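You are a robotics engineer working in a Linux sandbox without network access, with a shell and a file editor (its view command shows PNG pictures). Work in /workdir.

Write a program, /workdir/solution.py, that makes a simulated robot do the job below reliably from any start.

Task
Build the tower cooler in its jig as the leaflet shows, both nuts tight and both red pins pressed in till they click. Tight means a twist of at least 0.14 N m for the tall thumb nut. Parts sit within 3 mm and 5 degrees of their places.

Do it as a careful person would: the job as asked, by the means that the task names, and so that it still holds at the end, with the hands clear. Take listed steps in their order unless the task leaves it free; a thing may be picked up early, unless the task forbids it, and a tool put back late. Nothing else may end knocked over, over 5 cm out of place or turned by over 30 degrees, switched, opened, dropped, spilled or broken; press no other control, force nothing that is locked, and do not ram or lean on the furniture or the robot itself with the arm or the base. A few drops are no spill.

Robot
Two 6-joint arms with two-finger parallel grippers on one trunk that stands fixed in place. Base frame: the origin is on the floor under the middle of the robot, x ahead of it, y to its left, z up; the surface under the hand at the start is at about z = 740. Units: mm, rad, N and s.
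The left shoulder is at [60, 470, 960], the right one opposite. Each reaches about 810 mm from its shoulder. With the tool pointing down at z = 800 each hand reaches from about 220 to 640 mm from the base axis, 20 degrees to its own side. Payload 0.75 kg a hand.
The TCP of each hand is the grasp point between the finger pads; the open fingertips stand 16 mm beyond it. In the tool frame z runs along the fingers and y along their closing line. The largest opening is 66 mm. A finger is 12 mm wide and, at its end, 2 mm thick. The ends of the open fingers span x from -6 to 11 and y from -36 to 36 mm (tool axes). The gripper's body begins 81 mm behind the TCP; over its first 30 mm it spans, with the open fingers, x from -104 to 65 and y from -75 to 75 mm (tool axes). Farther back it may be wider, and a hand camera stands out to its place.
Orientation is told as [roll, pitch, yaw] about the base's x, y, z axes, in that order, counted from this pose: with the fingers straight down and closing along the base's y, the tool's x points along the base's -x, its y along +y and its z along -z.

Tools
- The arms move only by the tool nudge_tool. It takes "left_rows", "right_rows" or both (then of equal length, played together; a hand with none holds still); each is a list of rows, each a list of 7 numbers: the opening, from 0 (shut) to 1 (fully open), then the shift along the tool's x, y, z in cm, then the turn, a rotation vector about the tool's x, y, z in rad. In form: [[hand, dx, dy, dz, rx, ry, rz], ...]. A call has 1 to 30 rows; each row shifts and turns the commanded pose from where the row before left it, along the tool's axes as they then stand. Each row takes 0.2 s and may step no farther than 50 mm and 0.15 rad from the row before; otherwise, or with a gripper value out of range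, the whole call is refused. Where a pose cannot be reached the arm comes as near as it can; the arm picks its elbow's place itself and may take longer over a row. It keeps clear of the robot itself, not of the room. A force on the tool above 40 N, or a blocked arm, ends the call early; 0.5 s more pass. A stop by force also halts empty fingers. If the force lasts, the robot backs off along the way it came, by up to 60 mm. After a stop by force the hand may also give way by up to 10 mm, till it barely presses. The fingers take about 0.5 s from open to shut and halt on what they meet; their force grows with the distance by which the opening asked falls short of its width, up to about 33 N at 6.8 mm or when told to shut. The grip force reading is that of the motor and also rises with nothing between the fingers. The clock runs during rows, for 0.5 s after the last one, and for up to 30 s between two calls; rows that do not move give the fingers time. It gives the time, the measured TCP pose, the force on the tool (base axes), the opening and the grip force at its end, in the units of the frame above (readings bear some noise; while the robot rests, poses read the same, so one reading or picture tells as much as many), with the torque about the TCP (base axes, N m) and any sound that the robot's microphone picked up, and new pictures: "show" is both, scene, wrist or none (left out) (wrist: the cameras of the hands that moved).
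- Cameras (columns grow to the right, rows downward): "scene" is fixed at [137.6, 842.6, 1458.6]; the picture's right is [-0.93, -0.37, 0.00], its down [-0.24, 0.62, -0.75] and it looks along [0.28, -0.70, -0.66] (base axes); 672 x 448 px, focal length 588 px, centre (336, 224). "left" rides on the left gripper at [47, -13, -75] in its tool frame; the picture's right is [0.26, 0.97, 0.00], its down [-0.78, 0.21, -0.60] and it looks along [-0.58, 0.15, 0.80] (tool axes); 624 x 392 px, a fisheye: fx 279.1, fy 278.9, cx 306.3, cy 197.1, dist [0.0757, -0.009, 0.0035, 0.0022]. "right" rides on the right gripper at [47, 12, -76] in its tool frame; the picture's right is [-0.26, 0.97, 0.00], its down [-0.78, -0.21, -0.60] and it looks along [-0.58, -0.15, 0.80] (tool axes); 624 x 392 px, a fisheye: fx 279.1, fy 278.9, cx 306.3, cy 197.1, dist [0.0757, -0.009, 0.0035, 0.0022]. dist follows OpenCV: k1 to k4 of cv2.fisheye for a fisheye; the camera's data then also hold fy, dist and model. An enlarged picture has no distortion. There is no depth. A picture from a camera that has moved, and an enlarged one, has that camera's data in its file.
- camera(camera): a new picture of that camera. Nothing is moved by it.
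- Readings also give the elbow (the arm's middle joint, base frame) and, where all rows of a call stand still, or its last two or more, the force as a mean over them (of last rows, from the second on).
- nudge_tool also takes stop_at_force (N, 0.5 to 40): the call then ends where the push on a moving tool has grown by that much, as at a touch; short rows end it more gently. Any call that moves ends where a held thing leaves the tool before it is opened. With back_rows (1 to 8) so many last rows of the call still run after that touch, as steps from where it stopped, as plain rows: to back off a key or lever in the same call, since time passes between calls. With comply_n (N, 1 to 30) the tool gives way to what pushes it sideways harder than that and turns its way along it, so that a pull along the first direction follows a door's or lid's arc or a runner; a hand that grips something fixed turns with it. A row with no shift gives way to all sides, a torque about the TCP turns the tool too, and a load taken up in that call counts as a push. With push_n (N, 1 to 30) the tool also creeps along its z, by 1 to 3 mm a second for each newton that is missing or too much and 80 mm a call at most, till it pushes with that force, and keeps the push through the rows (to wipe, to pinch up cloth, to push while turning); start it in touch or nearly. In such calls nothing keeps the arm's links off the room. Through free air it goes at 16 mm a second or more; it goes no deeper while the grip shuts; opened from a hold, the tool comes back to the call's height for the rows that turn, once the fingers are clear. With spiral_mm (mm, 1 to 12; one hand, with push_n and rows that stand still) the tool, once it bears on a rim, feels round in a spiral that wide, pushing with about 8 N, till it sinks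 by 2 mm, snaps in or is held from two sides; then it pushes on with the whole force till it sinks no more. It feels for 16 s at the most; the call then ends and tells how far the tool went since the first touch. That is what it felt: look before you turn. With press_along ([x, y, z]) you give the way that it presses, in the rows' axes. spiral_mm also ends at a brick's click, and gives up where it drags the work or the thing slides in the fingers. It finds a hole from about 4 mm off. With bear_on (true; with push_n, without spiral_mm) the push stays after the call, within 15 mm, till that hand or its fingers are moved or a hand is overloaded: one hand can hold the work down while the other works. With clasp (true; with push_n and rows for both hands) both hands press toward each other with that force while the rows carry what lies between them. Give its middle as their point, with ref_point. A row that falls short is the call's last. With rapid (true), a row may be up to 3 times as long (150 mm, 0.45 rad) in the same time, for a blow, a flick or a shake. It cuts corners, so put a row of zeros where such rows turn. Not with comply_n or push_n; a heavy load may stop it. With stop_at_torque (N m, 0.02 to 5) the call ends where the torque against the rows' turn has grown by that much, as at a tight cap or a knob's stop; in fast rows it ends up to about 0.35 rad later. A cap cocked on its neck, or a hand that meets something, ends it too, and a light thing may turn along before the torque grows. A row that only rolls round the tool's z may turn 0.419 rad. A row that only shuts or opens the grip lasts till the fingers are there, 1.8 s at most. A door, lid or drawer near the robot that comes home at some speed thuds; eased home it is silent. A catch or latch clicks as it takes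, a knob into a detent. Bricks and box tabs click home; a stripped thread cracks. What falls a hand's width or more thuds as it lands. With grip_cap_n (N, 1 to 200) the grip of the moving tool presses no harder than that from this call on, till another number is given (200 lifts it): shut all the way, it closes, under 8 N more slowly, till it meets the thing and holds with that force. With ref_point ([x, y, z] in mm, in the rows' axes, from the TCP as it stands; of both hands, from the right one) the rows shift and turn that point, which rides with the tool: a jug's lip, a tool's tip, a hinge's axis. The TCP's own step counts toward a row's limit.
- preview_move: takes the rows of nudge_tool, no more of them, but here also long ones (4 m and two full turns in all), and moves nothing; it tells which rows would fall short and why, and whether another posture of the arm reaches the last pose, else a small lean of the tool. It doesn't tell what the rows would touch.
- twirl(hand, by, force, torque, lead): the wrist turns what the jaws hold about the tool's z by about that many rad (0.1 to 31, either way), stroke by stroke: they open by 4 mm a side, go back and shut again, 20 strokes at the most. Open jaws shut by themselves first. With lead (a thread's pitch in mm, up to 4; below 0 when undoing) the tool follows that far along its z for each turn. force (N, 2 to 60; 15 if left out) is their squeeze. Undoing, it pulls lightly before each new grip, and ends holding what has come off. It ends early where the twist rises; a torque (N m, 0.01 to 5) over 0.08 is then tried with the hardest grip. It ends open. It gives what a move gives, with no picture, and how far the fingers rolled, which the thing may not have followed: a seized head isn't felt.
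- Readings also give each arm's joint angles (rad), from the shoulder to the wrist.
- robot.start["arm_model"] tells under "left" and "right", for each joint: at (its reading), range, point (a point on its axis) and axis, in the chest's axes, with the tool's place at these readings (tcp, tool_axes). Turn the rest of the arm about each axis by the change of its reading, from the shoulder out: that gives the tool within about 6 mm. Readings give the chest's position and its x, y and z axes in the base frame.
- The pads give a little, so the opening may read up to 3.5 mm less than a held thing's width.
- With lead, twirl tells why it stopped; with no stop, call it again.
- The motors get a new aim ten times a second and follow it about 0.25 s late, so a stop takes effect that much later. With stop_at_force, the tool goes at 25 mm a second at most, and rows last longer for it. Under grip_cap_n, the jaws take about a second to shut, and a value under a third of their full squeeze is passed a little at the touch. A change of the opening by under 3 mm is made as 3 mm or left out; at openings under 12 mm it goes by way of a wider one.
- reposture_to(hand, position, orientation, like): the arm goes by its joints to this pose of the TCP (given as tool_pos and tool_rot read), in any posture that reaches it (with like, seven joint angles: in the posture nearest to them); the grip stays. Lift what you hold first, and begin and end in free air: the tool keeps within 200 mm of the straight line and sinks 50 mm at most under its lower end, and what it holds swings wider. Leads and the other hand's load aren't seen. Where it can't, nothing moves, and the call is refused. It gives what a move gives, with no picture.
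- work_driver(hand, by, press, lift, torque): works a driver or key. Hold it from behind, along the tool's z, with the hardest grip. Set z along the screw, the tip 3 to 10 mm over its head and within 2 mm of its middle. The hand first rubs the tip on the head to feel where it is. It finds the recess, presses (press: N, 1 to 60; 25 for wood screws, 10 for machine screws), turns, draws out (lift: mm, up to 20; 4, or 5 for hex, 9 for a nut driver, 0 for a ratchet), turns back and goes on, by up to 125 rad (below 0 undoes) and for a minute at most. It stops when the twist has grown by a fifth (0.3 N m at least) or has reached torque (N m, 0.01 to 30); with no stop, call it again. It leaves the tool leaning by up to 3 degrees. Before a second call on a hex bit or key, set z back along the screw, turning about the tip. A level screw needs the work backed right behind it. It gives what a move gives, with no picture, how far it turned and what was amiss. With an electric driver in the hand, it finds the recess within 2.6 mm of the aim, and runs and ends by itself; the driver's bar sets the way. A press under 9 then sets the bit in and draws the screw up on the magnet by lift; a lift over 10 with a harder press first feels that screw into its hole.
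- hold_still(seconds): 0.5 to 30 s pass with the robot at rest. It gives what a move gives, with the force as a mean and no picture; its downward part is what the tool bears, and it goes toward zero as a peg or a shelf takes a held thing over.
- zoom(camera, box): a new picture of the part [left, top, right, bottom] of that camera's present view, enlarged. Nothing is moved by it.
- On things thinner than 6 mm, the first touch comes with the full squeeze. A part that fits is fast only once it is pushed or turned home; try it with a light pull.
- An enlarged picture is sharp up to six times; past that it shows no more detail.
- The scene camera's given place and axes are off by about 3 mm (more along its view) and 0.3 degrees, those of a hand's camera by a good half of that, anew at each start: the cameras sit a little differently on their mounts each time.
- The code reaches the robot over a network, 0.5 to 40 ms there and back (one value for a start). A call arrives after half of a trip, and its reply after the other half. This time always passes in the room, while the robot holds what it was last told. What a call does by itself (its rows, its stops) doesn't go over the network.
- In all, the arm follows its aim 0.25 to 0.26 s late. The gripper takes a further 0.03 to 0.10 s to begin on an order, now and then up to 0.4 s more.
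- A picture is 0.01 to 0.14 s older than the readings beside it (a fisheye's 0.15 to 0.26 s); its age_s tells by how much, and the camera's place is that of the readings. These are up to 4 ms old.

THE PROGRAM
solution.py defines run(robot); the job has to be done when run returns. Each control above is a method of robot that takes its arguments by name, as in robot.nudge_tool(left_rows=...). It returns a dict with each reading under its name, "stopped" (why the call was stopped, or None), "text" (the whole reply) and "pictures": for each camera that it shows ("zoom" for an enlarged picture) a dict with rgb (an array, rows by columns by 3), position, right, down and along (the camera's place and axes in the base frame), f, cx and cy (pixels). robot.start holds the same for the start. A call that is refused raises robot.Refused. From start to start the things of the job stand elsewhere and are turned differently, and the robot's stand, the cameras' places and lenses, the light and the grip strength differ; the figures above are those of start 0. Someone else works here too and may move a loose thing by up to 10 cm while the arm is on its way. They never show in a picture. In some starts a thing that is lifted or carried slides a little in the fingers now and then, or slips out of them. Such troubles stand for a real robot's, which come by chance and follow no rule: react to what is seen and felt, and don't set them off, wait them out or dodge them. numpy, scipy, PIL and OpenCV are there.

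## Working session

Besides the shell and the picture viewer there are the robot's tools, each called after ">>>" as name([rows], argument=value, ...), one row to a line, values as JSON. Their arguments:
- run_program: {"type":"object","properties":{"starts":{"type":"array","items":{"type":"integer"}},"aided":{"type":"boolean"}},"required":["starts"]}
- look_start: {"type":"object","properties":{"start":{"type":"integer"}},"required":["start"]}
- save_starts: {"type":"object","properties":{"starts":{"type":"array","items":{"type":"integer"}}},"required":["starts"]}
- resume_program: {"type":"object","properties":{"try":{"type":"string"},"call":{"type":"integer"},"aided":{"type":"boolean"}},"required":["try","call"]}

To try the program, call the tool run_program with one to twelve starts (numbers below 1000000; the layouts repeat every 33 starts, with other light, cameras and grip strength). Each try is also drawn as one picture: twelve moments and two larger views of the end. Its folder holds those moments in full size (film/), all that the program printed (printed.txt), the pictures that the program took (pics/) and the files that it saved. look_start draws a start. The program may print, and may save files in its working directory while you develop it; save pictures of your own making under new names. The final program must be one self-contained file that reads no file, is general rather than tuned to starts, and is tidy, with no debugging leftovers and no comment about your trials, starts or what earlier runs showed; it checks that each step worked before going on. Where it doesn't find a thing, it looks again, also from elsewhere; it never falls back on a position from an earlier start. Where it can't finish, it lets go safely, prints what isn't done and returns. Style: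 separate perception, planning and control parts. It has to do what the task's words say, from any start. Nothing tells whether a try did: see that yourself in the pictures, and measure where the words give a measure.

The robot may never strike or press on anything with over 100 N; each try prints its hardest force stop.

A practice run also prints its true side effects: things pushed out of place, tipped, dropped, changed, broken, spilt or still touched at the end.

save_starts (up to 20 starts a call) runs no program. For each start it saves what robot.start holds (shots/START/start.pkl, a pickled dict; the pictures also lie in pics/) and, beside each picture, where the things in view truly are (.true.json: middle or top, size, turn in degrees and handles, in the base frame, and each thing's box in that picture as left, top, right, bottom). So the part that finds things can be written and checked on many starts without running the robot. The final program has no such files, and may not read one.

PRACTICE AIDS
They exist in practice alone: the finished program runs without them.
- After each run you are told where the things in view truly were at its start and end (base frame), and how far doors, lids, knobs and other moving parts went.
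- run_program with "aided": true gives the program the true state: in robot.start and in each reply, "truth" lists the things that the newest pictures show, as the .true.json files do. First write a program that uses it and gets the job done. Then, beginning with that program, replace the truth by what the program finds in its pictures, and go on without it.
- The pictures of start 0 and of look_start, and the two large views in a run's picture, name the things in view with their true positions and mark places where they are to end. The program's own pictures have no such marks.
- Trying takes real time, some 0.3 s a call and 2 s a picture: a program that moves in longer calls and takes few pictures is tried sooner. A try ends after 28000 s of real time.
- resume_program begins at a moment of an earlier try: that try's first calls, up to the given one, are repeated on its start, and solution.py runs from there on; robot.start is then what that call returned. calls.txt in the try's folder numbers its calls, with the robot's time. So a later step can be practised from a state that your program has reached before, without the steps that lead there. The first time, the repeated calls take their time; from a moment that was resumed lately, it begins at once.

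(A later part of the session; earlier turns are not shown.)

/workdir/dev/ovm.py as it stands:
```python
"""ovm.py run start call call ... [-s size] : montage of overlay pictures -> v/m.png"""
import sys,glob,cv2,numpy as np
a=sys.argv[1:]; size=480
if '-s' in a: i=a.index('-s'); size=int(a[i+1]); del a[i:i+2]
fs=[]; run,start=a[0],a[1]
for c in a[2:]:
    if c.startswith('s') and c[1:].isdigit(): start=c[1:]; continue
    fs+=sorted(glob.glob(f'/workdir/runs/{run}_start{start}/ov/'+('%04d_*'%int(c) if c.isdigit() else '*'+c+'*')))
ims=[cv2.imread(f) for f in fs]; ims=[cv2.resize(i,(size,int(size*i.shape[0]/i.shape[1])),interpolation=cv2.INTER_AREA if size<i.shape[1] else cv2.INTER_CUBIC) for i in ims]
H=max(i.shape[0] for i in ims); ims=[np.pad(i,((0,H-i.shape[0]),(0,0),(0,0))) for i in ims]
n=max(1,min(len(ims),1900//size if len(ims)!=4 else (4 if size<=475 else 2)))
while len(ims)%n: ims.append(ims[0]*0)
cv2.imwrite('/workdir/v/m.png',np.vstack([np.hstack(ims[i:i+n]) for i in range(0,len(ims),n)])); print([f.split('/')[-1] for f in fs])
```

>>> run_program(starts=[0,1,2,4,7,8,9,10,16,17])

```text
start 0: the program ran to its end; ended at 1225 s after 988 calls; force stops 0; side effects: none; picture: runs/022_start0/film.png
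truly, at the start (base frame, mm): grooved base middle [383.0, -172.0, 755.0], turned -176.0 degrees; u-shaped heat pipe middle [493.0, -150.0, 799.0], turned -90.0 degrees; u-shaped heat pipe middle [531.0, -150.0, 799.0], turned -90.0 degrees; u-shaped heat pipe middle [567.0, -150.0, 799.0], turned -90.0 degrees; clamp bridge middle [261.0, -152.0, 758.0], turned -10.0 degrees; copper fin pack middle [566.0, 206.0, 744.0], turned 126.0 degrees; copper fin pack middle [259.0, 125.0, 744.0], turned 76.0 degrees; aluminium fin pack middle [462.0, 443.0, 744.0], turned -86.0 degrees; aluminium fin pack middle [363.0, 168.0, 744.0], turned -95.0 degrees; aluminium fin pack middle [299.0, 341.0, 744.0], turned -177.0 degrees; aluminium fin pack middle [425.0, 283.0, 744.0], turned 57.0 degrees; aluminium fin pack middle [712.0, 322.0, 744.0], turned 103.0 degrees; top cover middle [553.0, 376.0, 748.0], turned -88.0 degrees; clip-on fan middle [383.0, -408.0, 781.0], turned -33.0 degrees; clip-on fan middle [571.0, -43.0, 781.0], turned 170.0 degrees; tall thumb nut middle [406.0, -51.0, 751.0], turned -26.0 degrees
truly, at the end (base frame, mm): grooved base middle [460.0, 50.0, 763.0], turned -90.0 degrees; u-shaped heat pipe middle [476.0, 49.0, 811.0], turned -90.0 degrees; u-shaped heat pipe middle [444.0, 49.0, 811.0], turned -90.0 degrees; u-shaped heat pipe middle [460.0, 49.0, 811.0], turned -90.0 degrees; clamp bridge middle [460.0, 50.0, 770.0], turned -90.0 degrees; copper fin pack middle [459.0, 49.0, 792.0], turned 90.0 degrees; copper fin pack middle [536.0, 237.0, 744.0], turned 133.0 degrees; aluminium fin pack middle [462.0, 443.0, 744.0], turned -86.0 degrees; aluminium fin pack middle [363.0, 168.0, 744.0], turned -95.0 degrees; aluminium fin pack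 middle [299.0, 341.0, 744.0], turned -177.0 degrees; aluminium fin pack middle [425.0, 283.0, 744.0], turned 57.0 degrees; aluminium fin pack middle [712.0, 322.0, 744.0], turned 103.0 degrees; top cover middle [553.0, 376.0, 748.0], turned -88.0 degrees; clip-on fan middle [383.0, -408.0, 781.0], turned -33.0 degrees; clip-on fan middle [571.0, -43.0, 781.0], turned 170.0 degrees; tall thumb nut middle [404.0, 49.0, 784.0], turned -175.0 degrees
the thumb nut would not go into its seat; trying again
the thumb nut would not go into its seat; trying again
the copper pack slipped out of the left hand; trying again
the copper pack would not go into its seat; trying again
a copper pack is not where it was; trying again
the copper pack would not go into its seat; trying again
the copper pack would not go into its seat; trying again
the copper pack cannot be pushed down; trying again
Stuck('the copper pack cannot be pushed down') at step 8

start 1: the program ran to its end; ended at 783 s after 662 calls; force stops 0; side effects: none; picture: runs/022_start1/film.png
truly, at the start (base frame, mm): grooved base middle [289.0, -195.0, 755.0], turned -3.0 degrees; u-shaped heat pipe middle [493.0, -300.0, 799.0], turned -90.0 degrees; u-shaped heat pipe middle [531.0, -300.0, 799.0], turned -90.0 degrees; u-shaped heat pipe middle [567.0, -300.0, 799.0], turned -90.0 degrees; clamp bridge middle [315.0, -365.0, 758.0], turned 145.0 degrees; copper fin pack middle [438.0, 250.0, 744.0], turned -63.0 degrees; copper fin pack middle [349.0, 41.0, 744.0], turned 127.0 degrees; aluminium fin pack middle [321.0, 248.0, 744.0], turned 11.0 degrees; aluminium fin pack middle [650.0, 197.0, 744.0], turned 143.0 degrees; aluminium fin pack middle [583.0, 29.0, 744.0], turned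 38.0 degrees; aluminium fin pack middle [480.0, 78.0, 744.0], turned 78.0 degrees; aluminium fin pack middle [617.0, -100.0, 744.0], turned 99.0 degrees; top cover middle [593.0, 351.0, 748.0], turned -63.0 degrees; clip-on fan middle [466.0, -579.0, 781.0], turned 67.0 degrees; clip-on fan middle [695.0, -503.0, 781.0], turned -107.0 degrees; tall thumb nut middle [403.0, -221.0, 751.0], turned -96.0 degrees
truly, at the end (base frame, mm): grooved base middle [460.0, -100.0, 763.0], turned 90.0 degrees; u-shaped heat pipe middle [444.0, -100.0, 811.0], turned 90.0 degrees; u-shaped heat pipe middle [460.0, -100.0, 811.0], turned 90.0 degrees; clamp bridge middle [460.0, -101.0, 770.0], turned 89.0 degrees; copper fin pack middle [438.0, 250.0, 744.0], turned -63.0 degrees; copper fin pack middle [349.0, 41.0, 744.0], turned 127.0 degrees; aluminium fin pack middle [321.0, 248.0, 744.0], turned 11.0 degrees; aluminium fin pack middle [650.0, 197.0, 744.0], turned 143.0 degrees; aluminium fin pack middle [283.0, -51.0, 744.0], turned 157.0 degrees; aluminium fin pack middle [480.0, 78.0, 744.0], turned 78.0 degrees; aluminium fin pack middle [617.0, -100.0, 744.0], turned 99.0 degrees; top cover middle [593.0, 351.0, 748.0], turned -63.0 degrees; clip-on fan middle [466.0, -579.0, 781.0], turned 67.0 degrees; clip-on fan middle [695.0, -503.0, 781.0], turned -107.0 degrees; tall thumb nut middle [403.0, -221.0, 751.0], turned -96.0 degrees; tall thumb nut middle [404.0, -100.0, 784.0], turned 51.0 degrees
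a nut has not become tight; trying again
a nut has not become tight; trying again
a nut has not become tight; trying again
the fingers have missed a nut; trying again
the fingers have missed a nut; trying again
Stuck('the fingers have missed a nut') at step 5

start 2: the program ran to its end; ended at 178 s after 85 calls; force stops 0; side effects: none; picture: runs/022_start2/film.png
truly, at the start (base frame, mm): grooved base middle [338.0, -171.0, 755.0], turned -3.0 degrees; u-shaped heat pipe middle [493.0, -250.0, 799.0], turned -90.0 degrees; u-shaped heat pipe middle [531.0, -250.0, 799.0], turned -90.0 degrees; u-shaped heat pipe middle [567.0, -250.0, 799.0], turned -90.0 degrees; clamp bridge middle [390.0, -284.0, 758.0], turned -89.0 degrees; copper fin pack middle [485.0, 380.0, 744.0], turned 174.0 degrees; copper fin pack middle [299.0, 70.0, 744.0], turned -83.0 degrees; aluminium fin pack middle [336.0, 239.0, 744.0], turned 143.0 degrees; aluminium fin pack middle [301.0, -30.0, 744.0], turned -173.0 degrees; aluminium fin pack middle [482.0, 263.0, 744.0], turned 35.0 degrees; aluminium fin pack middle [378.0, 123.0, 744.0], turned 99.0 degrees; aluminium fin pack middle [610.0, -46.0, 744.0], turned -104.0 degrees; top cover middle [599.0, 92.0, 748.0], turned -35.0 degrees; clip-on fan middle [430.0, -360.0, 781.0], turned -5.0 degrees; clip-on fan middle [752.0, -409.0, 781.0], turned 141.0 degrees; tall thumb nut middle [317.0, -433.0, 751.0], turned -31.0 degrees
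truly, at the end (base frame, mm): grooved base middle [338.0, -171.0, 755.0], turned -3.0 degrees; u-shaped heat pipe middle [493.0, -250.0, 799.0], turned -90.0 degrees; u-shaped heat pipe middle [531.0, -250.0, 799.0], turned -90.0 degrees; u-shaped heat pipe middle [567.0, -250.0, 799.0], turned -90.0 degrees; clamp bridge middle [390.0, -284.0, 758.0], turned -89.0 degrees; copper fin pack middle [485.0, 380.0, 744.0], turned 174.0 degrees; copper fin pack middle [299.0, 70.0, 744.0], turned -83.0 degrees; aluminium fin pack middle [336.0, 239.0, 744.0], turned 143.0 degrees; aluminium fin pack middle [301.0, -30.0, 744.0], turned -173.0 degrees; aluminium fin pack middle [482.0, 263.0, 744.0], turned 35.0 degrees; aluminium fin pack middle [378.0, 123.0, 744.0], turned 99.0 degrees; aluminium fin pack middle [610.0, -46.0, 744.0], turned -104.0 degrees; top cover middle [599.0, 92.0, 748.0], turned -35.0 degrees; clip-on fan middle [430.0, -360.0, 781.0], turned -5.0 degrees; clip-on fan middle [752.0, -409.0, 781.0], turned 141.0 degrees; tall thumb nut middle [317.0, -433.0, 751.0], turned -31.0 degrees
Stuck('a aluminium pack was not found') at step 0

start 4: the program ran to its end; ended at 1218 s after 1021 calls; force stops 0; side effects: none; picture: runs/022_start4/film.png
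truly, at the start (base frame, mm): grooved base middle [296.0, -24.0, 755.0], turned -116.0 degrees; u-shaped heat pipe middle [493.0, -300.0, 799.0], turned -90.0 degrees; u-shaped heat pipe middle [531.0, -300.0, 799.0], turned -90.0 degrees; u-shaped heat pipe middle [567.0, -300.0, 799.0], turned -90.0 degrees; clamp bridge middle [442.0, -453.0, 758.0], turned 10.0 degrees; copper fin pack middle [481.0, 276.0, 744.0], turned 154.0 degrees; copper fin pack middle [284.0, 115.0, 744.0], turned -78.0 degrees; aluminium fin pack middle [381.0, 136.0, 744.0], turned 97.0 degrees; aluminium fin pack middle [505.0, 169.0, 744.0], turned -80.0 degrees; aluminium fin pack middle [347.0, 328.0, 744.0], turned -93.0 degrees; aluminium fin pack middle [328.0, -167.0, 744.0], turned -161.0 degrees; aluminium fin pack middle [553.0, 53.0, 744.0], turned 167.0 degrees; top cover middle [666.0, 289.0, 748.0], turned -36.0 degrees; clip-on fan middle [373.0, -275.0, 781.0], turned -39.0 degrees; clip-on fan middle [683.0, -487.0, 781.0], turned -165.0 degrees; tall thumb nut middle [372.0, -401.0, 751.0], turned -131.0 degrees
truly, at the end (base frame, mm): grooved base middle [460.0, -100.0, 763.0], turned 89.0 degrees; u-shaped heat pipe middle [443.0, -100.0, 811.0], turned 90.0 degrees; u-shaped heat pipe middle [459.0, -100.0, 811.0], turned 90.0 degrees; u-shaped heat pipe middle [475.0, -100.0, 811.0], turned -90.0 degrees; clamp bridge middle [460.0, -101.0, 770.0], turned 89.0 degrees; copper fin pack middle [459.0, -100.0, 801.0], turned 90.0 degrees; copper fin pack middle [459.0, -100.0, 792.0], turned -90.0 degrees; aluminium fin pack middle [459.0, -100.0, 818.0], turned 90.0 degrees; aluminium fin pack middle [458.0, -100.0, 844.0], turned -90.0 degrees; aluminium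 fin pack middle [459.0, -100.0, 826.0], turned 90.0 degrees; aluminium fin pack middle [459.0, -100.0, 809.0], turned 90.0 degrees; aluminium fin pack middle [459.0, -100.0, 835.0], turned 90.0 degrees; top cover middle [458.0, -100.0, 856.0], turned -90.0 degrees; clip-on fan middle [483.0, -100.0, 837.0], turned 90.0 degrees; clip-on fan middle [434.0, -100.0, 837.0], turned -90.0 degrees; tall thumb nut middle [516.0, -101.0, 784.0], turned 124.0 degrees
a thumb nut is not where it was; trying again
a thumb nut is not where it was; trying again
a thumb nut is not where it was; trying again
a nut has not become tight; trying again
a pin has not clicked; trying again
a pin has not clicked; trying again
a pin has not clicked; trying again
a pin has not clicked; trying again
a pin has not clicked; trying again
Stuck('a pin has not clicked') at step 17

start 7: the program ran to its end; ended at 1101 s after 917 calls; force stops 0; side effects: none; picture: runs/022_start7/film.png
truly, at the start (base frame, mm): grooved base middle [341.0, -130.0, 755.0], turned -88.0 degrees; u-shaped heat pipe middle [443.0, -200.0, 799.0], turned -90.0 degrees; u-shaped heat pipe middle [481.0, -200.0, 799.0], turned -90.0 degrees; u-shaped heat pipe middle [517.0, -200.0, 799.0], turned -90.0 degrees; clamp bridge middle [304.0, -193.0, 758.0], turned -83.0 degrees; copper fin pack middle [514.0, 349.0, 744.0], turned -83.0 degrees; copper fin pack middle [388.0, 117.0, 744.0], turned 20.0 degrees; aluminium fin pack middle [242.0, 165.0, 744.0], turned -56.0 degrees; aluminium fin pack middle [234.0, 30.0, 744.0], turned -61.0 degrees; aluminium fin pack middle [343.0, 407.0, 744.0], turned -18.0 degrees; aluminium fin pack middle [413.0, 231.0, 744.0], turned 37.0 degrees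; aluminium fin pack middle [275.0, 289.0, 744.0], turned -152.0 degrees; top cover middle [535.0, 195.0, 748.0], turned 103.0 degrees; clip-on fan middle [363.0, -493.0, 781.0], turned 65.0 degrees; clip-on fan middle [673.0, -373.0, 781.0], turned -29.0 degrees; tall thumb nut middle [427.0, -332.0, 751.0], turned 121.0 degrees
truly, at the end (base frame, mm): grooved base middle [410.0, 0.0, 763.0], turned 89.0 degrees; u-shaped heat pipe middle [393.0, 0.0, 811.0], turned -90.0 degrees; u-shaped heat pipe middle [409.0, 0.0, 811.0], turned -90.0 degrees; u-shaped heat pipe middle [425.0, -1.0, 811.0], turned -90.0 degrees; clamp bridge middle [410.0, 0.0, 770.0], turned 90.0 degrees; copper fin pack middle [409.0, -1.0, 801.0], turned -90.0 degrees; copper fin pack middle [409.0, -1.0, 792.0], turned 90.0 degrees; aluminium fin pack middle [408.0, -1.0, 835.0], turned 90.0 degrees; aluminium fin pack middle [408.0, -1.0, 844.0], turned -90.0 degrees; aluminium fin pack middle [409.0, 0.0, 809.0], turned 90.0 degrees; aluminium fin pack middle [409.0, -1.0, 818.0], turned 90.0 degrees; aluminium fin pack middle [409.0, -1.0, 826.0], turned -90.0 degrees; top cover middle [408.0, -1.0, 856.0], turned 90.0 degrees; clip-on fan middle [433.0, -1.0, 837.0], turned 90.0 degrees; clip-on fan middle [384.0, -1.0, 837.0], turned -90.0 degrees; tall thumb nut middle [354.0, 0.0, 784.0], turned 136.0 degrees
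a copper pack is not where it was; trying again
a pin has not clicked; trying again
a pin has not clicked; trying again
a pin has not clicked; trying again
a pin has not clicked; trying again
a pin has not clicked; trying again
Stuck('a pin has not clicked') at step 17

start 8: the program ran to its end; ended at 610 s after 471 calls; force stops 0; side effects: none; picture: runs/022_start8/film.png
truly, at the start (base frame, mm): grooved base middle [428.0, -306.0, 755.0], turned 55.0 degrees; u-shaped heat pipe middle [543.0, -350.0, 799.0], turned -90.0 degrees; u-shaped heat pipe middle [581.0, -350.0, 799.0], turned -90.0 degrees; u-shaped heat pipe middle [617.0, -350.0, 799.0], turned -90.0 degrees; clamp bridge middle [322.0, -191.0, 758.0], turned -180.0 degrees; copper fin pack middle [677.0, -117.0, 744.0], turned -87.0 degrees; copper fin pack middle [356.0, -52.0, 744.0], turned -73.0 degrees; aluminium fin pack middle [318.0, 155.0, 744.0], turned 96.0 degrees; aluminium fin pack middle [457.0, 278.0, 744.0], turned 32.0 degrees; aluminium fin pack middle [410.0, 147.0, 744.0], turned -75.0 degrees; aluminium fin pack middle [509.0, 143.0, 744.0], turned 82.0 degrees; aluminium fin pack middle [543.0, 11.0, 744.0], turned 91.0 degrees; top cover middle [625.0, 110.0, 748.0], turned 101.0 degrees; clip-on fan middle [385.0, -416.0, 781.0], turned 3.0 degrees; clip-on fan middle [396.0, -598.0, 781.0], turned 47.0 degrees; tall thumb nut middle [475.0, -29.0, 751.0], turned -126.0 degrees
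truly, at the end (base frame, mm): grooved base middle [510.0, -150.0, 763.0], turned 89.0 degrees; u-shaped heat pipe middle [510.0, -150.0, 811.0], turned -90.0 degrees; u-shaped heat pipe middle [494.0, -150.0, 811.0], turned 90.0 degrees; u-shaped heat pipe middle [526.0, -150.0, 811.0], turned -90.0 degrees; clamp bridge middle [510.0, -149.0, 770.0], turned -90.0 degrees; copper fin pack middle [677.0, -117.0, 744.0], turned -87.0 degrees; copper fin pack middle [356.0, -52.0, 744.0], turned -73.0 degrees; aluminium fin pack middle [318.0, 155.0, 744.0], turned 96.0 degrees; aluminium fin pack middle [457.0, 278.0, 744.0], turned 32.0 degrees; aluminium fin pack middle [410.0, 147.0, 744.0], turned -75.0 degrees; aluminium fin pack middle [509.0, 143.0, 744.0], turned 82.0 degrees; aluminium fin pack middle [543.0, 11.0, 744.0], turned 91.0 degrees; top cover middle [625.0, 110.0, 748.0], turned 101.0 degrees; clip-on fan middle [385.0, -416.0, 781.0], turned 3.0 degrees; clip-on fan middle [396.0, -598.0, 781.0], turned 47.0 degrees; tall thumb nut middle [566.0, -151.0, 784.0], turned -89.0 degrees
the fingers have missed a nut; trying again
a thumb nut is not where it was; trying again
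the thumb nut would not go into its seat; trying again
Stuck('a thumb nut is out of reach') at step 6

start 9: the program ran to its end; ended at 985 s after 754 calls; force stops 0; side effects: none; picture: runs/022_start9/film.png
truly, at the start (base frame, mm): grooved base middle [297.0, -179.0, 755.0], turned -60.0 degrees; u-shaped heat pipe middle [443.0, -250.0, 799.0], turned -90.0 degrees; u-shaped heat pipe middle [481.0, -250.0, 799.0], turned -90.0 degrees; u-shaped heat pipe middle [517.0, -250.0, 799.0], turned -90.0 degrees; clamp bridge middle [404.0, -391.0, 758.0], turned 52.0 degrees; copper fin pack middle [587.0, 220.0, 744.0], turned 112.0 degrees; copper fin pack middle [335.0, 85.0, 744.0], turned 133.0 degrees; aluminium fin pack middle [234.0, 323.0, 744.0], turned -7.0 degrees; aluminium fin pack middle [233.0, 237.0, 744.0], turned 179.0 degrees; aluminium fin pack middle [456.0, 375.0, 744.0], turned -98.0 degrees; aluminium fin pack middle [379.0, 210.0, 744.0], turned -69.0 degrees; aluminium fin pack middle [521.0, 59.0, 744.0], turned -16.0 degrees; top cover middle [482.0, 193.0, 748.0], turned 78.0 degrees; clip-on fan middle [663.0, -456.0, 781.0], turned -141.0 degrees; clip-on fan middle [580.0, -442.0, 781.0], turned -107.0 degrees; tall thumb nut middle [232.0, -8.0, 751.0], turned 87.0 degrees
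truly, at the end (base frame, mm): grooved base middle [410.0, -51.0, 763.0], turned 90.0 degrees; u-shaped heat pipe middle [426.0, -51.0, 811.0], turned 90.0 degrees; u-shaped heat pipe middle [394.0, -50.0, 811.0], turned 90.0 degrees; u-shaped heat pipe middle [410.0, -50.0, 811.0], turned 90.0 degrees; clamp bridge middle [410.0, -51.0, 770.0], turned -90.0 degrees; copper fin pack middle [587.0, 220.0, 744.0], turned 112.0 degrees; copper fin pack middle [335.0, 85.0, 744.0], turned 133.0 degrees; aluminium fin pack middle [234.0, 323.0, 744.0], turned -7.0 degrees; aluminium fin pack middle [233.0, 237.0, 744.0], turned 179.0 degrees; aluminium fin pack middle [456.0, 375.0, 744.0], turned -98.0 degrees; aluminium fin pack middle [379.0, 210.0, 744.0], turned -69.0 degrees; aluminium fin pack middle [521.0, 59.0, 744.0], turned -16.0 degrees; top cover middle [482.0, 193.0, 748.0], turned 78.0 degrees; clip-on fan middle [663.0, -456.0, 781.0], turned -141.0 degrees; clip-on fan middle [580.0, -442.0, 781.0], turned -107.0 degrees; tall thumb nut middle [354.0, -51.0, 784.0], turned 87.0 degrees
a nut has not become tight; trying again
the fingers have missed a nut; trying again
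a nut has not become tight; trying again
a nut has not become tight; trying again
the fingers have missed a nut; trying again
Stuck('the fingers have missed a nut') at step 6

start 10: the program ran to its end; ended at 1588 s after 1329 calls; force stops 1, the hardest at 40 N; side effects: none; picture: runs/022_start10/film.png
truly, at the start (base frame, mm): grooved base middle [335.0, -121.0, 755.0], turned -169.0 degrees; u-shaped heat pipe middle [493.0, -200.0, 799.0], turned -90.0 degrees; u-shaped heat pipe middle [531.0, -200.0, 799.0], turned -90.0 degrees; u-shaped heat pipe middle [567.0, -200.0, 799.0], turned -90.0 degrees; clamp bridge middle [413.0, -287.0, 758.0], turned 165.0 degrees; copper fin pack middle [563.0, 140.0, 744.0], turned 96.0 degrees; copper fin pack middle [303.0, 220.0, 744.0], turned -179.0 degrees; aluminium fin pack middle [346.0, 418.0, 744.0], turned 177.0 degrees; aluminium fin pack middle [319.0, 99.0, 744.0], turned 129.0 degrees; aluminium fin pack middle [484.0, 336.0, 744.0], turned -63.0 degrees; aluminium fin pack middle [557.0, -94.0, 744.0], turned -169.0 degrees; aluminium fin pack middle [436.0, 173.0, 744.0], turned 148.0 degrees; top cover middle [616.0, 385.0, 748.0], turned 77.0 degrees; clip-on fan middle [317.0, -481.0, 781.0], turned 70.0 degrees; clip-on fan middle [625.0, -303.0, 781.0], turned -37.0 degrees; tall thumb nut middle [319.0, -225.0, 751.0], turned -25.0 degrees
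truly, at the end (base frame, mm): grooved base middle [460.0, 0.0, 763.0], turned 90.0 degrees; u-shaped heat pipe middle [444.0, 0.0, 811.0], turned 90.0 degrees; u-shaped heat pipe middle [460.0, 0.0, 811.0], turned -90.0 degrees; u-shaped heat pipe middle [640.0, -199.0, 743.0], turned -90.0 degrees; clamp bridge middle [460.0, 0.0, 770.0], turned 90.0 degrees; copper fin pack middle [563.0, 140.0, 744.0], turned 96.0 degrees; copper fin pack middle [303.0, 220.0, 744.0], turned -179.0 degrees; aluminium fin pack middle [346.0, 418.0, 744.0], turned 177.0 degrees; aluminium fin pack middle [319.0, 99.0, 744.0], turned 129.0 degrees; aluminium fin pack middle [484.0, 336.0, 744.0], turned -63.0 degrees; aluminium fin pack middle [557.0, -94.0, 744.0], turned -169.0 degrees; aluminium fin pack middle [436.0, 173.0, 744.0], turned 148.0 degrees; top cover middle [616.0, 385.0, 748.0], turned 77.0 degrees; clip-on fan middle [317.0, -481.0, 781.0], turned 70.0 degrees; clip-on fan middle [625.0, -303.0, 781.0], turned -37.0 degrees; tall thumb nut middle [516.0, 1.0, 785.0], turned -103.0 degrees
the heat pipe would not go into its seat; trying again
the heat pipe would not go into its seat; trying again
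the right arm was stopped: stopped in row 3 (right hand): the force on the tool passed its limit at 40 N (the readings are from after the stop); the commanded pose is now the measured one; trying again
the thumb nut would not go into its seat; trying again
a nut has not become tight; trying again
a nut has not become tight; trying again
a nut has not become tight; trying again
a nut has not become tight; trying again
a nut has not become tight; trying again
a nut has not become tight; trying again
Stuck('a nut has not become tight') at step 6

start 16: the program ran to its end; ended at 166 s after 82 calls; force stops 0; side effects: none; picture: runs/022_start16/film.png
truly, at the start (base frame, mm): grooved base middle [377.0, -148.0, 755.0], turned -25.0 degrees; u-shaped heat pipe middle [543.0, -200.0, 799.0], turned -90.0 degrees; u-shaped heat pipe middle [581.0, -200.0, 799.0], turned -90.0 degrees; u-shaped heat pipe middle [617.0, -200.0, 799.0], turned -90.0 degrees; clamp bridge middle [406.0, 19.0, 758.0], turned -3.0 degrees; copper fin pack middle [596.0, 316.0, 744.0], turned 86.0 degrees; copper fin pack middle [341.0, 206.0, 744.0], turned -164.0 degrees; aluminium fin pack middle [342.0, 52.0, 744.0], turned 96.0 degrees; aluminium fin pack middle [620.0, 120.0, 744.0], turned 105.0 degrees; aluminium fin pack middle [699.0, 381.0, 744.0], turned 161.0 degrees; aluminium fin pack middle [528.0, 192.0, 744.0], turned -94.0 degrees; aluminium fin pack middle [443.0, 191.0, 744.0], turned 74.0 degrees; top cover middle [407.0, 360.0, 748.0], turned -179.0 degrees; clip-on fan middle [459.0, -280.0, 781.0], turned 115.0 degrees; clip-on fan middle [475.0, -376.0, 781.0], turned -47.0 degrees; tall thumb nut middle [361.0, -511.0, 751.0], turned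 -17.0 degrees
truly, at the end (base frame, mm): grooved base middle [377.0, -148.0, 755.0], turned -25.0 degrees; u-shaped heat pipe middle [543.0, -200.0, 799.0], turned -90.0 degrees; u-shaped heat pipe middle [581.0, -200.0, 799.0], turned -90.0 degrees; u-shaped heat pipe middle [617.0, -200.0, 799.0], turned -90.0 degrees; clamp bridge middle [406.0, 19.0, 758.0], turned -3.0 degrees; copper fin pack middle [596.0, 316.0, 744.0], turned 86.0 degrees; copper fin pack middle [341.0, 206.0, 744.0], turned -164.0 degrees; aluminium fin pack middle [342.0, 52.0, 744.0], turned 96.0 degrees; aluminium fin pack middle [620.0, 120.0, 744.0], turned 105.0 degrees; aluminium fin pack middle [699.0, 381.0, 744.0], turned 161.0 degrees; aluminium fin pack middle [528.0, 192.0, 744.0], turned -94.0 degrees; aluminium fin pack middle [443.0, 191.0, 744.0], turned 74.0 degrees; top cover middle [407.0, 360.0, 748.0], turned -179.0 degrees; clip-on fan middle [459.0, -280.0, 781.0], turned 115.0 degrees; clip-on fan middle [475.0, -376.0, 781.0], turned -47.0 degrees; tall thumb nut middle [361.0, -511.0, 751.0], turned -17.0 degrees
Stuck('a aluminium pack was not found') at step 0

start 17: the program ran to its end; ended at 555 s after 385 calls; force stops 0; side effects: none; picture: runs/022_start17/film.png
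truly, at the start (base frame, mm): grooved base middle [448.0, -198.0, 755.0], turned 113.0 degrees; u-shaped heat pipe middle [493.0, -50.0, 799.0], turned -90.0 degrees; u-shaped heat pipe middle [531.0, -50.0, 799.0], turned -90.0 degrees; u-shaped heat pipe middle [567.0, -50.0, 799.0], turned -90.0 degrees; clamp bridge middle [329.0, 4.0, 758.0], turned -46.0 degrees; copper fin pack middle [485.0, 414.0, 744.0], turned 59.0 degrees; copper fin pack middle [315.0, 299.0, 744.0], turned 176.0 degrees; aluminium fin pack middle [367.0, 577.0, 744.0], turned -59.0 degrees; aluminium fin pack middle [300.0, 118.0, 744.0], turned -165.0 degrees; aluminium fin pack middle [340.0, 438.0, 744.0], turned 96.0 degrees; aluminium fin pack middle [720.0, 407.0, 744.0], turned 37.0 degrees; aluminium fin pack middle [617.0, 206.0, 744.0], turned -137.0 degrees; top cover middle [463.0, 304.0, 748.0], turned 156.0 degrees; clip-on fan middle [412.0, -94.0, 781.0], turned 2.0 degrees; clip-on fan middle [402.0, -357.0, 781.0], turned -130.0 degrees; tall thumb nut middle [322.0, -335.0, 751.0], turned 82.0 degrees
truly, at the end (base frame, mm): grooved base middle [460.0, 150.0, 763.0], turned 90.0 degrees; u-shaped heat pipe middle [476.0, 150.0, 811.0], turned -90.0 degrees; u-shaped heat pipe middle [460.0, 150.0, 811.0], turned -90.0 degrees; clamp bridge middle [460.0, 150.0, 770.0], turned 90.0 degrees; copper fin pack middle [485.0, 414.0, 744.0], turned 59.0 degrees; copper fin pack middle [315.0, 299.0, 744.0], turned 176.0 degrees; aluminium fin pack middle [367.0, 577.0, 744.0], turned -59.0 degrees; aluminium fin pack middle [300.0, 118.0, 744.0], turned -165.0 degrees; aluminium fin pack middle [340.0, 438.0, 744.0], turned 96.0 degrees; aluminium fin pack middle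 [720.0, 407.0, 744.0], turned 37.0 degrees; aluminium fin pack middle [617.0, 206.0, 744.0], turned -137.0 degrees; top cover middle [463.0, 304.0, 748.0], turned 156.0 degrees; clip-on fan middle [412.0, -94.0, 781.0], turned 2.0 degrees; clip-on fan middle [402.0, -357.0, 781.0], turned -130.0 degrees; tall thumb nut middle [404.0, 150.0, 784.0], turned -122.0 degrees; tall thumb nut middle [280.0, -80.0, 750.0], turned -59.0 degrees
a thumb nut is not where it was; trying again
a thumb nut is not where it was; trying again
a thumb nut is not where it was; trying again
a thumb nut is not where it was; trying again
a thumb nut is not where it was; trying again
Stuck('a thumb nut is not where it was') at step 6
```

```bash
cd /workdir; dev/lg 022 7 | sed -n '/CHECKPOINT 17/,$p' | grep -v -e eased -e "jig fit" | head -48 | cut -c1-150; grep -c click runs/022_start7/calls.txt
```

```text
[793 980] CHECKPOINT 17 call 793 cpu 45 wall 1229
[793 980] MOVE red pin [ 300.29 -297.65 746.94] right direct 5.3 lean 45.0 45.0
[795 985] pick fit red pin 0.81 228 [ 0.1 1.3 0.9 -0.2 0.1 0. ]
[801 989] gripped 11.9 32.9 [ 0.7 1.5 0.5 -0.5 -0.1 -0.1]
[804 996] load fit 0.84 56 [-1.3 0.4 -0.3 -0.1 -0.1 0.3]
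[804 996] guide 0.78 459 [-0.58 -0.62 -1.51]
[808 998] load fit 0.83 57 [ 0.1 0.1 0.2 0.2 -1.7 0.3]
[808 998] guide 0.8 436 [-0.36 -0.9 -1.69]
[810 1000] at [-2.69 2.15 12.53] [0.13 0.03 0.25] [0.1 0.2 1.8] 11.9
[811 1001] at [-2.59 2.24 11.63] [0.05 0.04 0.34] [1. 1.2 2.9] 11.9
[812 1001] at [-1.6 0.77 7.85] [-0.22 0.04 0. ] [-0.7 -2.1 0. ] 11.9
[813 1002] at [-0.54 -0.23 6.88] [-0.26 -0.08 -0.03] [-1.2 -2.6 0.4] 11.9
[814 1003] at [1.41 0.29 6.01] [ 0.3 0.02 -0.19] [0.7 1.6 1.6] 11.9
[815 1004] at [2.11 0.7 3.96] [ 0.5 -0.22 -0.26] [-1.4 -0.3 4.9] 11.9
[816 1007] rubbed 2
[816 1007] at [ 0.72 -0.34 0.79] [ 0.07 -0.21 -0.08] [-0.5 -1. 5.7] 11.9
[819 1010] seated fit 0.84 94 [-1.7 -0.8 4.7 -0.2 -1.7 0. ]
[819 1010] poke right 11.999999999999988
[821 1013] pick fit red pin 0.72 114 [ 0.9 0.2 -0.3 0.3 0.3 0.2]
[830 1021] pushed 8 [-3.11 -3.15 12.59] [-1.7 -2.6 7.8] t: 1021.0
left_tool_pos: [264.6, 470.1, 1031.6]
left_tool_ro False
[831 1022] pushed 14 [-3.32 -3.16 12.38] [-0.1 1.2 12.2] t: 1022.1
left_tool_pos: [264.6, 470.1, 1031.6]
left_tool_ro False
[832 1023] EXTRA nudge_tool {'heard': 'snap'}
[832 1023] pushed 20 [-4.3 -4.19 9.71] [-0.3 0.8 12.6] t: 1023.2
left_tool_pos: [264.5, 470.1, 1031.6]
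left_tool_ro False
[833 1024] pushed 26 [-4.2 -4.28 9.51] [ 0.5 -0.1 18.7] t: 1024.3
left_tool_pos: [264.5, 470.1, 1031.6]
left_tool_ro False
[834 1025] pushed 31 [-4.2 -4.18 9.41] [ 0.6 0.4 20.3] t: 1025.4
left_tool_pos: [264.5, 470.1, 1031.6]
left_tool_ro False
[836 1028] TROUBLE Mishap('a pin has not clicked')
[839 1029] seated fit 0.83 95 [ 0.2 -0.5 3.6 1.4 -2.6 0.4]
[839 1029] poke right 11.999999999999988
[841 1031] pick fit red pin 0.72 113 [-0.5 0.2 0.3 -0. -0.4 0.2]
[850 1038] pushed 8 [-3.18 -2.97 8.76] [-2.1 -2. 7.7] t: 1038.0
left_tool_pos: [264.5, 470.3, 1031.7]
left_tool_ro False
[851 1039] pushed 14 [-2.99 -2.67 8.55] [ 2.1 2.2 15. ] t: 1039.2
left_tool_pos: [264.5, 470.3, 1031.7]
left_tool_ro False
[852 1040] pushed 20 [-3.08 -2.86 8.47] [ 2.6 3.5 18.8] t: 1040.3
left_tool_pos: [264.5, 470.3, 1031.7]
left_tool_ro False
0
```

```bash
cd /workdir; python3 dev/ovm.py 022 7 808 819 821 839 -s 470; grep -h heard runs/022_start*/log.txt | cut -d' ' -f3- | sort | uniq -c; dev/lg 022 7 | sed -n '/^.821 /,/^.830 /p' | grep eased | cut -c1-100
```

```text
['0808_over7.jpg', '0819_seated8.jpg', '0821_pick9.jpg', '0839_seated0.jpg']
      2 EXTRA nudge_tool {'heard': 'snap'}
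[822 1015] eased [-1.46 1. -0.27] 2.5
[823 1016] eased [-0.58 1.01 0.63] 1.7
[824 1016] eased [-0.49 0.41 0.14] 2.1
[825 1017] eased [-0.2 0.4 0.35] 1.7
[826 1018] eased [0.08 0.71 0.45] 2.5
[827 1018] eased [-0.02 0.6 0.15] 2.3
[828 1019] eased [0.56 1.11 2.24] 3.8
[829 1020] eased [1.53 2.45 4.74] 10.0
```

View /workdir/v/m.png

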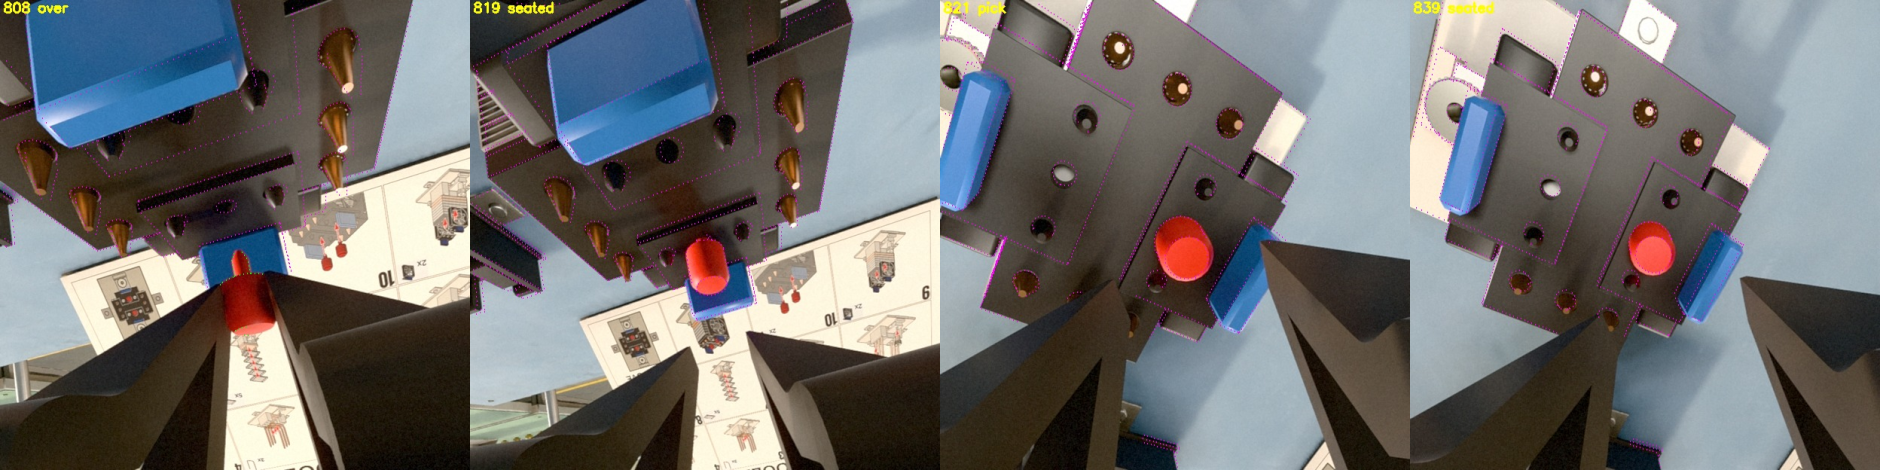

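```bash
cd /workdir; cat > dev/wr <<'EOF'
#!/bin/bash
# wr run start : compact nut-turning log
/workdir/dev/lg $1 $2 | awk '/screw |stroke |TROUBLE|seated fit|CHECKPOINT [567] /{if(on||/screw |CHECKPOINT 5/){on=1; printf "\n%s\n",$0}} /CHECKPOINT 7 /{exit} /wrung/{printf "%s:%s%s/%s ", $4, ($5>6?"L":""), $6,$7 ($NF=="True"?"!":"")}' | grep -v '^$' | fold -w 220
EOF
chmod +x dev/wr; dev/wr 022 1 | head -60
```

```text
[203 233] CHECKPOINT 5 call 203 cpu 21 wall 281
[230 264] seated fit 0.67 200 [-0.6 0. 6.8 -0.5 -0.1 0. ]
[230 264] stroke 25.5 580 2 24.0
[230 264] screw right 165.0 0.12915527962958687
0.0:L0.065/21.2 0.33:L0.044/21.4 0.67:L0.021/21.2 1.0:L0.015/20.9 1.33:L0.074/20.9 1.67:L0.026/20.9 2.0:L0.037/20.9 2.33:L0.022/20.9 2.67:L0.02/20.9 3.0:L-0.012/20.9 3.33:L0.012/20.9 3.67:L0.035/20.7 4.0:L0.022/20.7 4.33
:L0.026/20.5 4.67:L-0.01/20.7 5.0:L0.01/20.5 5.33:L0.004/20.5 5.67:L0.047/20.5 6.0:L0.038/20.5! 6.33:0.021/20.9 6.33:0.068/20.7 6.33:0.147/20.5 6.33:0.004/20.9 6.33:0.006/20.7 6.33:0.141/20.7 6.33:0.036/20.9 6.33:0.009/2
0.7 6.33:0.135/20.5 6.33:-0.014/20.9 6.33:0.037/20.7 6.33:0.141/20.5 6.33:0.076/20.9 6.33:0.064/20.7 6.33:0.144/20.5 6.33:0.061/20.9 6.33:0.077/20.7 6.33:0.115/20.5 6.33:0.055/20.9 6.33:0.048/20.7 6.33:0.134/20.5 6.33:0.
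111/20.9 6.33:0.012/20.7 6.33:0.133/20.5 6.33:0.084/20.9 6.33:0.033/20.7 6.33:0.171/20.5 6.33:0.074/20.9 6.33:0.106/20.7 6.33:0.053/20.5 6.33:0.047/20.9 6.33:0.028/20.7 6.33:0.089/20.7 6.33:0.07/20.9 6.33:0.073/20.7 6.33
:0.105/20.5 6.33:0.108/20.9 6.33:-0.013/20.7 6.33:0.103/20.5 6.33:0.067/20.9 6.33:0.009/20.7 6.33:0.136/20.5 6.33:0.069/20.9 6.33:0.028/20.7 6.33:0.062/20.7 6.33:L-0.037/20.5! 6.67:0.087/20.9 6.67:0.065/20.7 6.67:0.031/2
0.7 6.67:0.124/20.9 6.67:0.065/20.7 6.67:0.05/20.5 6.67:0.12/20.9 6.67:0.036/20.7 6.67:0.102/20.7 6.67:0.088/20.9 6.67:0.075/20.7 6.67:0.123/20.7 6.67:0.096/20.9 6.67:0.015/20.7 6.67:0.12/20.7 6.67:0.023/20.9 6.67:0.02/2
0.7 6.67:0.125/20.7 6.67:0.09/20.9 6.67:0.032/20.7 6.67:0.161/20.7 6.67:0.124/20.9 6.67:0.075/20.7 6.67:0.083/20.7 6.67:0.105/20.9 6.67:0.063/20.7 6.67:0.12/20.7 
[384 486] TROUBLE Mishap('a nut has not become tight')
[387 488] seated fit 0.68 212 [-0.2 -0.2 1.5 -0.1 -0.1 -0.2]
[389 491] seated fit 0.79 143 [ 0.2 -0.5 -0.9 -0.8 -0.5 -0.1]
[389 491] stroke 25.5 580 2 24.0
[389 491] screw right 165.0 0.13946149237644156
0.0:L-0.012/20.9 0.33:L0.015/18.9! 0.67:0.058/20.7 0.67:0.131/20.7 0.67:0.169/20.5 0.67:0.067/20.7 0.67:0.074/20.5 0.67:0.188/20.5 0.67:0.044/20.7 0.67:0.066/20.5 0.67:0.176/20.5 0.67:0.03/20.7 0.67:0.091/20.5 0.67:0.163
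/20.5 0.67:0.062/20.7 0.67:0.09/20.5 0.67:0.2/20.5 0.67:-0.037/20.7 0.67:0.115/20.5 0.67:0.187/20.5 0.67:0.035/20.7 0.67:0.071/20.7 0.67:0.214/20.5 0.67:0.038/20.7 0.67:0.052/20.7 0.67:0.129/20.5 0.67:0.034/20.7 0.67:0.0
94/20.7 0.67:0.228/20.5 0.67:0.057/20.7 0.67:0.102/20.7 0.67:0.191/20.5 0.67:0.043/20.7 0.67:0.083/20.7 0.67:0.21/20.5 0.67:0.056/20.7 0.67:0.062/20.7 0.67:0.152/20.5 0.67:0.115/20.7 0.67:0.077/20.7 0.67:0.183/20.5 0.67:
0.099/20.7 0.67:0.062/20.7 0.67:0.234/20.5 0.67:0.051/20.7 0.67:0.064/20.7 0.67:0.168/20.5 0.67:0.086/20.7 0.67:0.04/20.7 0.67:0.214/20.5 0.67:0.005/20.7 0.67:0.061/20.7 0.67:0.139/20.5 0.67:0.031/20.7 0.67:0.079/20.7 0.
67:0.152/20.5 0.67:0.021/20.9 0.67:0.041/20.7 0.67:0.141/20.5 0.67:0.05/20.9 0.67:0.061/20.7 0.67:0.143/20.5 0.67:0.067/20.9 0.67:0.075/20.7 0.67:0.148/20.5 0.67:0.108/20.9 0.67:0.038/20.7 0.67:0.176/20.5 0.67:0.128/20.9
 0.67:0.019/20.7 0.67:0.142/20.5 0.67:0.073/20.7 0.67:0.083/20.7 0.67:0.134/20.5 
[504 612] TROUBLE Mishap('a nut has not become tight')
[507 614] seated fit 0.61 216 [ 0.2 -0.7 2. 0. 0.2 0.1]
[509 618] seated fit 0.8 143 [ 0.4 -0.9 -1.1 -0.3 -0.1 -0.7]
[509 618] stroke 25.5 580 2 24.0
[509 618] screw right 165.0 0.1570321848604817
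0.0:L0.026/19.6! 0.33:0.065/20.7 0.33:0.052/20.7 0.33:0.172/20.5 0.33:0.056/20.7 0.33:0.057/20.7 0.33:0.129/20.5 0.33:0.101/20.7 0.33:-0.009/20.7 0.33:0.138/20.5 0.33:0.075/20.9 0.33:0.078/20.7 0.33:0.156/20.5 0.33:0.052
/20.9 0.33:0.076/20.7 0.33:0.131/20.5 0.33:0.036/20.9 0.33:0.016/20.7 0.33:0.129/20.5 0.33:0.015/20.9 0.33:0.046/20.7 0.33:0.127/20.5 0.33:0.007/20.7 0.33:0.047/20.5 0.33:0.108/20.5 0.33:0.063/20.9 0.33:0.096/20.7 0.33:0
.134/20.5 0.33:0.058/20.9 0.33:0.074/20.7 0.33:0.12/20.5 0.33:0.104/20.7 0.33:0.04/20.7 0.33:0.111/20.5 0.33:0.084/20.9 0.33:0.044/20.7 0.33:0.086/20.5 0.33:0.049/20.9 0.33:0.06/20.7 0.33:0.162/20.5 0.33:0.054/20.9 0.33:
0.031/20.7 0.33:0.126/20.5 0.33:0.057/20.9 0.33:0.019/20.7 0.33:0.129/20.5 0.33:0.049/20.9 0.33:0.021/20.7 0.33:0.12/20.5 0.33:0.083/20.9 0.33:0.049/20.7 0.33:0.123/20.5 0.33:0.04/20.9 0.33:0.052/20.7 0.33:0.086/20.5 0.3
3:0.088/20.9 0.33:0.058/20.7 0.33:0.119/20.5 0.33:0.028/20.9 0.33:0.037/20.7 0.33:0.121/20.5 0.33:0.034/20.9 0.33:0.04/20.7 0.33:0.18/20.5 0.33:0.068/20.9 0.33:0.049/20.7 0.33:0.101/20.5 0.33:0.069/20.9 0.33:0.057/20.7 0
.33:0.11/20.5 0.33:0.07/20.9 0.33:0.011/20.7 0.33:0.137/20.5 
[622 733] TROUBLE Mishap('a nut has not become tight')
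[625 734] seated fit 0.6 218 [ 0.3 -0.6 2.5 0. 0.2 0. ]
[625 734] stroke 25.5 580 2 24.0
[625 734] screw right 165.0 0.15920236513192673
0.0:L0.049/20.9 0.33:L0.047/16.8! 
[643 758] TROUBLE Mishap('the fingers have missed a nut')
[646 760] seated fit 0.66 210 [ 0. -0.3 3. -0.4 0.3 0. ]
[646 760] stroke 25.5 580 2 24.0
[646 760] screw right 165.0 0.17372041495441962
0.0:L0.057/17.0! 
[661 776] TROUBLE Mishap('the fingers have missed a nut')
```

```bash
cd /workdir; dev/lg 022 1 | grep -e wrung -e centre | sed -n '36,58p' | cut -c1-140; for s in 0 4 7 8 9 10 17; do echo "== $s: $(dev/lg 022 $s | grep wrung | awk '{print $8}' | sort -n | tail -1) N"; dev/wr 022 $s | grep -e 'screw ' -e TROUBLE | cut -c1-70 | paste -sd' '; done; cat dev/x_tq.py | head -40
```

```text
[274 364] centre [-0. -0.22 0.71] [-0.07 0. 0.43 -0.03 -1.02 0. ] [ 0.06 0.96 0.85 0.07 -0.01 0.42]
[275 368] wrung 5.0 60 0.01 20.5 24.9 [0. 2.3 0.6] False
[276 370] centre [0.07 0.28 0.5 ] [-0.08 0. 0.47 -0.03 -1.07 0. ] [ 0.11 0.96 0.84 0.01 -0.07 0.91]
[277 373] wrung 5.33 60 0.004 20.5 25.2 [1.4 1.3 0.3] False
[278 376] centre [-0.42 -0.01 0.5 ] [-0.06 0. 0.51 -0.02 -1.12 0. ] [ 0.05 0.95 0.83 0.02 -0.06 0.38]
[279 379] wrung 5.67 60 0.047 20.5 25.2 [0.4 1.6 0.7] False
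[280 381] centre [-0.22 0.02 0.09] [-0.06 0. 0.52 -0.02 -1.12 0. ] [ 0.08 0.96 0.84 -0.05 -0.1 0.69]
[282 385] wrung 6.0 60 0.038 20.5 24.9 [ 4. 4.8 -2. ] True
[283 386] centre [0.32 1.66 1.87] [-0.04 0. 0.69 -0.02 -1.22 0. ] [ 0.04 0.87 0.62 -0.03 -0.06 0.69]
[284 387] wrung 6.33 -2 0.021 20.9 24.9 [-5.1 -4.2 -0.5] False
[285 388] wrung 6.33 2 0.068 20.7 25.0 [-4.2 -3.3 -0.2] False
[286 389] wrung 6.33 6 0.147 20.5 25.3 [-4.2 -4.5 -0.1] False
[287 390] centre [0.63 1.08 2.18] [-0.05 0. 0.88 -0.02 -1.41 0. ] [ 0.1 0.9 0.33 -0.07 0.32 0.37]
[288 391] wrung 6.33 -2 0.004 20.9 25.1 [-2.7 -3. 2.3] False
[289 392] wrung 6.33 2 0.006 20.7 24.6 [-4.1 -2. 8.4] False
[290 393] wrung 6.33 6 0.141 20.7 24.9 [-3.5 -3.8 3.2] False
[291 394] centre [1.03 1.72 0.95] [-0.06 0. 0.96 -0.02 -1.34 0. ] [ 0.13 0.9 0.41 -0.11 -0.13 0.08]
[292 396] wrung 6.33 -2 0.036 20.9 25.2 [0.1 0.6 2.1] False
[293 396] wrung 6.33 2 0.009 20.7 25.0 [2. 2.1 1.8] False
[294 397] wrung 6.33 6 0.135 20.5 25.0 [-0.8 1.2 3. ] False
[295 398] centre [ 0.67 0.74 -0.02] [-0.07 0. 0.96 -0.03 -1.24 0. ] [ 0.14 0.9 0.53 -0.07 -0.28 0.64]
[296 400] wrung 6.33 -2 -0.014 20.9 25.3 [1.5 1.1 1.8] False
[297 400] wrung 6.33 2 0.037 20.7 24.5 [1.9 0.6 2.1] False
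== 0: 33.7 N
[237 278] TROUBLE Mishap('the thumb nut would not go into its seat') [299 348] TROUBLE Mishap('the thumb nut would not go into its seat') [347 418] screw left 160.0 0.09232136213398051 [510 664] screw left 80.0 10.93344780394707
== 4: 24.8 N
[195 231] TROUBLE Misplaced('a thumb nut is not where it was') [224 262] screw right 160.0 0.25456931986120657 [296 401] TROUBLE Misplaced('a thumb nut is not where it was') [302 410] TROUBLE Misplaced('a thumb nut is not where it was') [332 443] screw right 95.0 2.91930570209538 [495 673] TROUBLE Mishap('a nut has not become tight') [500 679] screw right 95.0 2.935208149447544
== 7: 33.8 N
[228 268] screw left 90.0 0.08483991323404154 [353 482] screw left 80.0 8.987280381448565
== 8: 32.4 N
[256 292] screw right 84.99999999999999 7.003597608844283 [272 313] TROUBLE Mishap('the fingers have missed a nut') [282 333] TROUBLE Misplaced('a thumb nut is not where it was') [361 429] TROUBLE Mishap('the thumb nut would not go into its seat') [393 458] screw right 84.99999999999999 6.956606299752896
== 9: 33.8 N
[219 276] screw right 160.0 0.1374480331053158 [324 456] screw right 115.0 7.963563958942877 [475 673] TROUBLE Mishap('a nut has not become tight') [480 681] screw right 115.0 7.970582508323941 [495 703] TROUBLE Mishap('the fingers have missed a nut') [498 705] screw right 115.0 8.977739966452388 [614 825] TROUBLE Mishap('a nut has not become tight') [617 827] screw right 115.0 8.97529944133561 [733 948] TROUBLE Mishap('a nut has not become tight') [738 956] screw right 115.0 8.98024951351839 [753 979] TROUBLE Mishap('the fingers have missed a nut')
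== 10: 23.0 N
[404 476] TROUBLE Mishap('the thumb nut would not go into its seat') [444 537] screw right 165.0 1.021657660108787 [596 759] TROUBLE Mishap('a nut has not become tight') [601 765] screw right 165.0 1.035765375941463 [711 905] screw right 29.999999999999996 19.032691292667703 [843 1054] TROUBLE Mishap('a nut has not become tight') [849 1063] screw right 29.999999999999996 19.025993576659523 [963 1186] TROUBLE Mishap('a nut has not become tight') [969 1196] screw right 29.999999999999996 19.028044456341668 [1082 1317] TROUBLE Mishap('a nut has not become tight') [1085 1319] screw right 29.999999999999996 19.023282188848707 [1199 1436] TROUBLE Mishap('a nut has not become tight') [1205 1445] screw right 29.999999999999996 19.022452074260382 [1327 1580] TROUBLE Mishap('a nut has not become tight')
== 17: 23.4 N
[273 327] screw left 165.0 0.05074882627635274 [352 481] TROUBLE Misplaced('a thumb nut is not where it was') [360 498] TROUBLE Misplaced('a thumb nut is not where it was') [368 516] TROUBLE Misplaced('a thumb nut is not where it was') [376 533] TROUBLE Misplaced('a thumb nut is not where it was') [384 551] TROUBLE Misplaced('a thumb nut is not where it was')
def run(robot):
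    robot=Spy(robot); st={}
    def rep(tag,r):
        R=read_pose(r,'right')[:3,:3]; j6=np.degrees(r['right_joint angles'][6])
        debug(tag,'j6 %.1f'%j6,'tw %.2f'%-(np.array(r['right_torque'])@R)[2],'w',r['right_width'],'g',r['right_grasp_force'],'p',np.array(r['right_tool_pos'])-st.setdefault('p',np.array(r['right_tool_pos'])),(r['stopped'] or '')[:70]); st['j6']=j6; return r
    def go(tag,rows,**k): return rep(tag,robot.nudge_tool(right_rows=rows,**k))
    def roll(a,op,pace=20): n=int(abs(a)/pace)+1; return [[op/66,0,0,0,0,0,rad(a/n)]]*n
    def still(op): return [[op/66,0,0,0,0,0,0]]
    rep('start',robot.start); end=st['j6']
    def regrip(op,back): go('regrip',still(28)+roll(end-back-st['j6'],28)+still(28)+still(op))
    go('down',still(28)+[[28/66,0,0,.6,0,0,0]]+still(28))
    regrip(0,120); go('stroke',roll(120,0,12)+still(0),stop_at_torque=.2)
    regrip(0,120); go('stroke',roll(120,0,12)+still(0),stop_at_torque=.2)
    regrip(0,120); go('stroke',roll(120,0,12)+still(0),stop_at_torque=.2)
    rep('hold',robot.hold_still(seconds=1))
    for lim in (.2,.3,.45,.7,1.2):
        regrip(0,60); go('stop %g'%lim,roll(30,0,3),stop_at_torque=lim); rep('hold',robot.hold_still(seconds=.5))
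    regrip(0,60)
    for k in range(8): go('4',roll(4,0))
    regrip(28,60)
    r=rep('twirl',robot.twirl(hand='right',by=1,torque=.2,lead=1)); debug(r['text'][:300].replace('\n',' '),'...',r['text'][-300:].replace('\n',' '))
```

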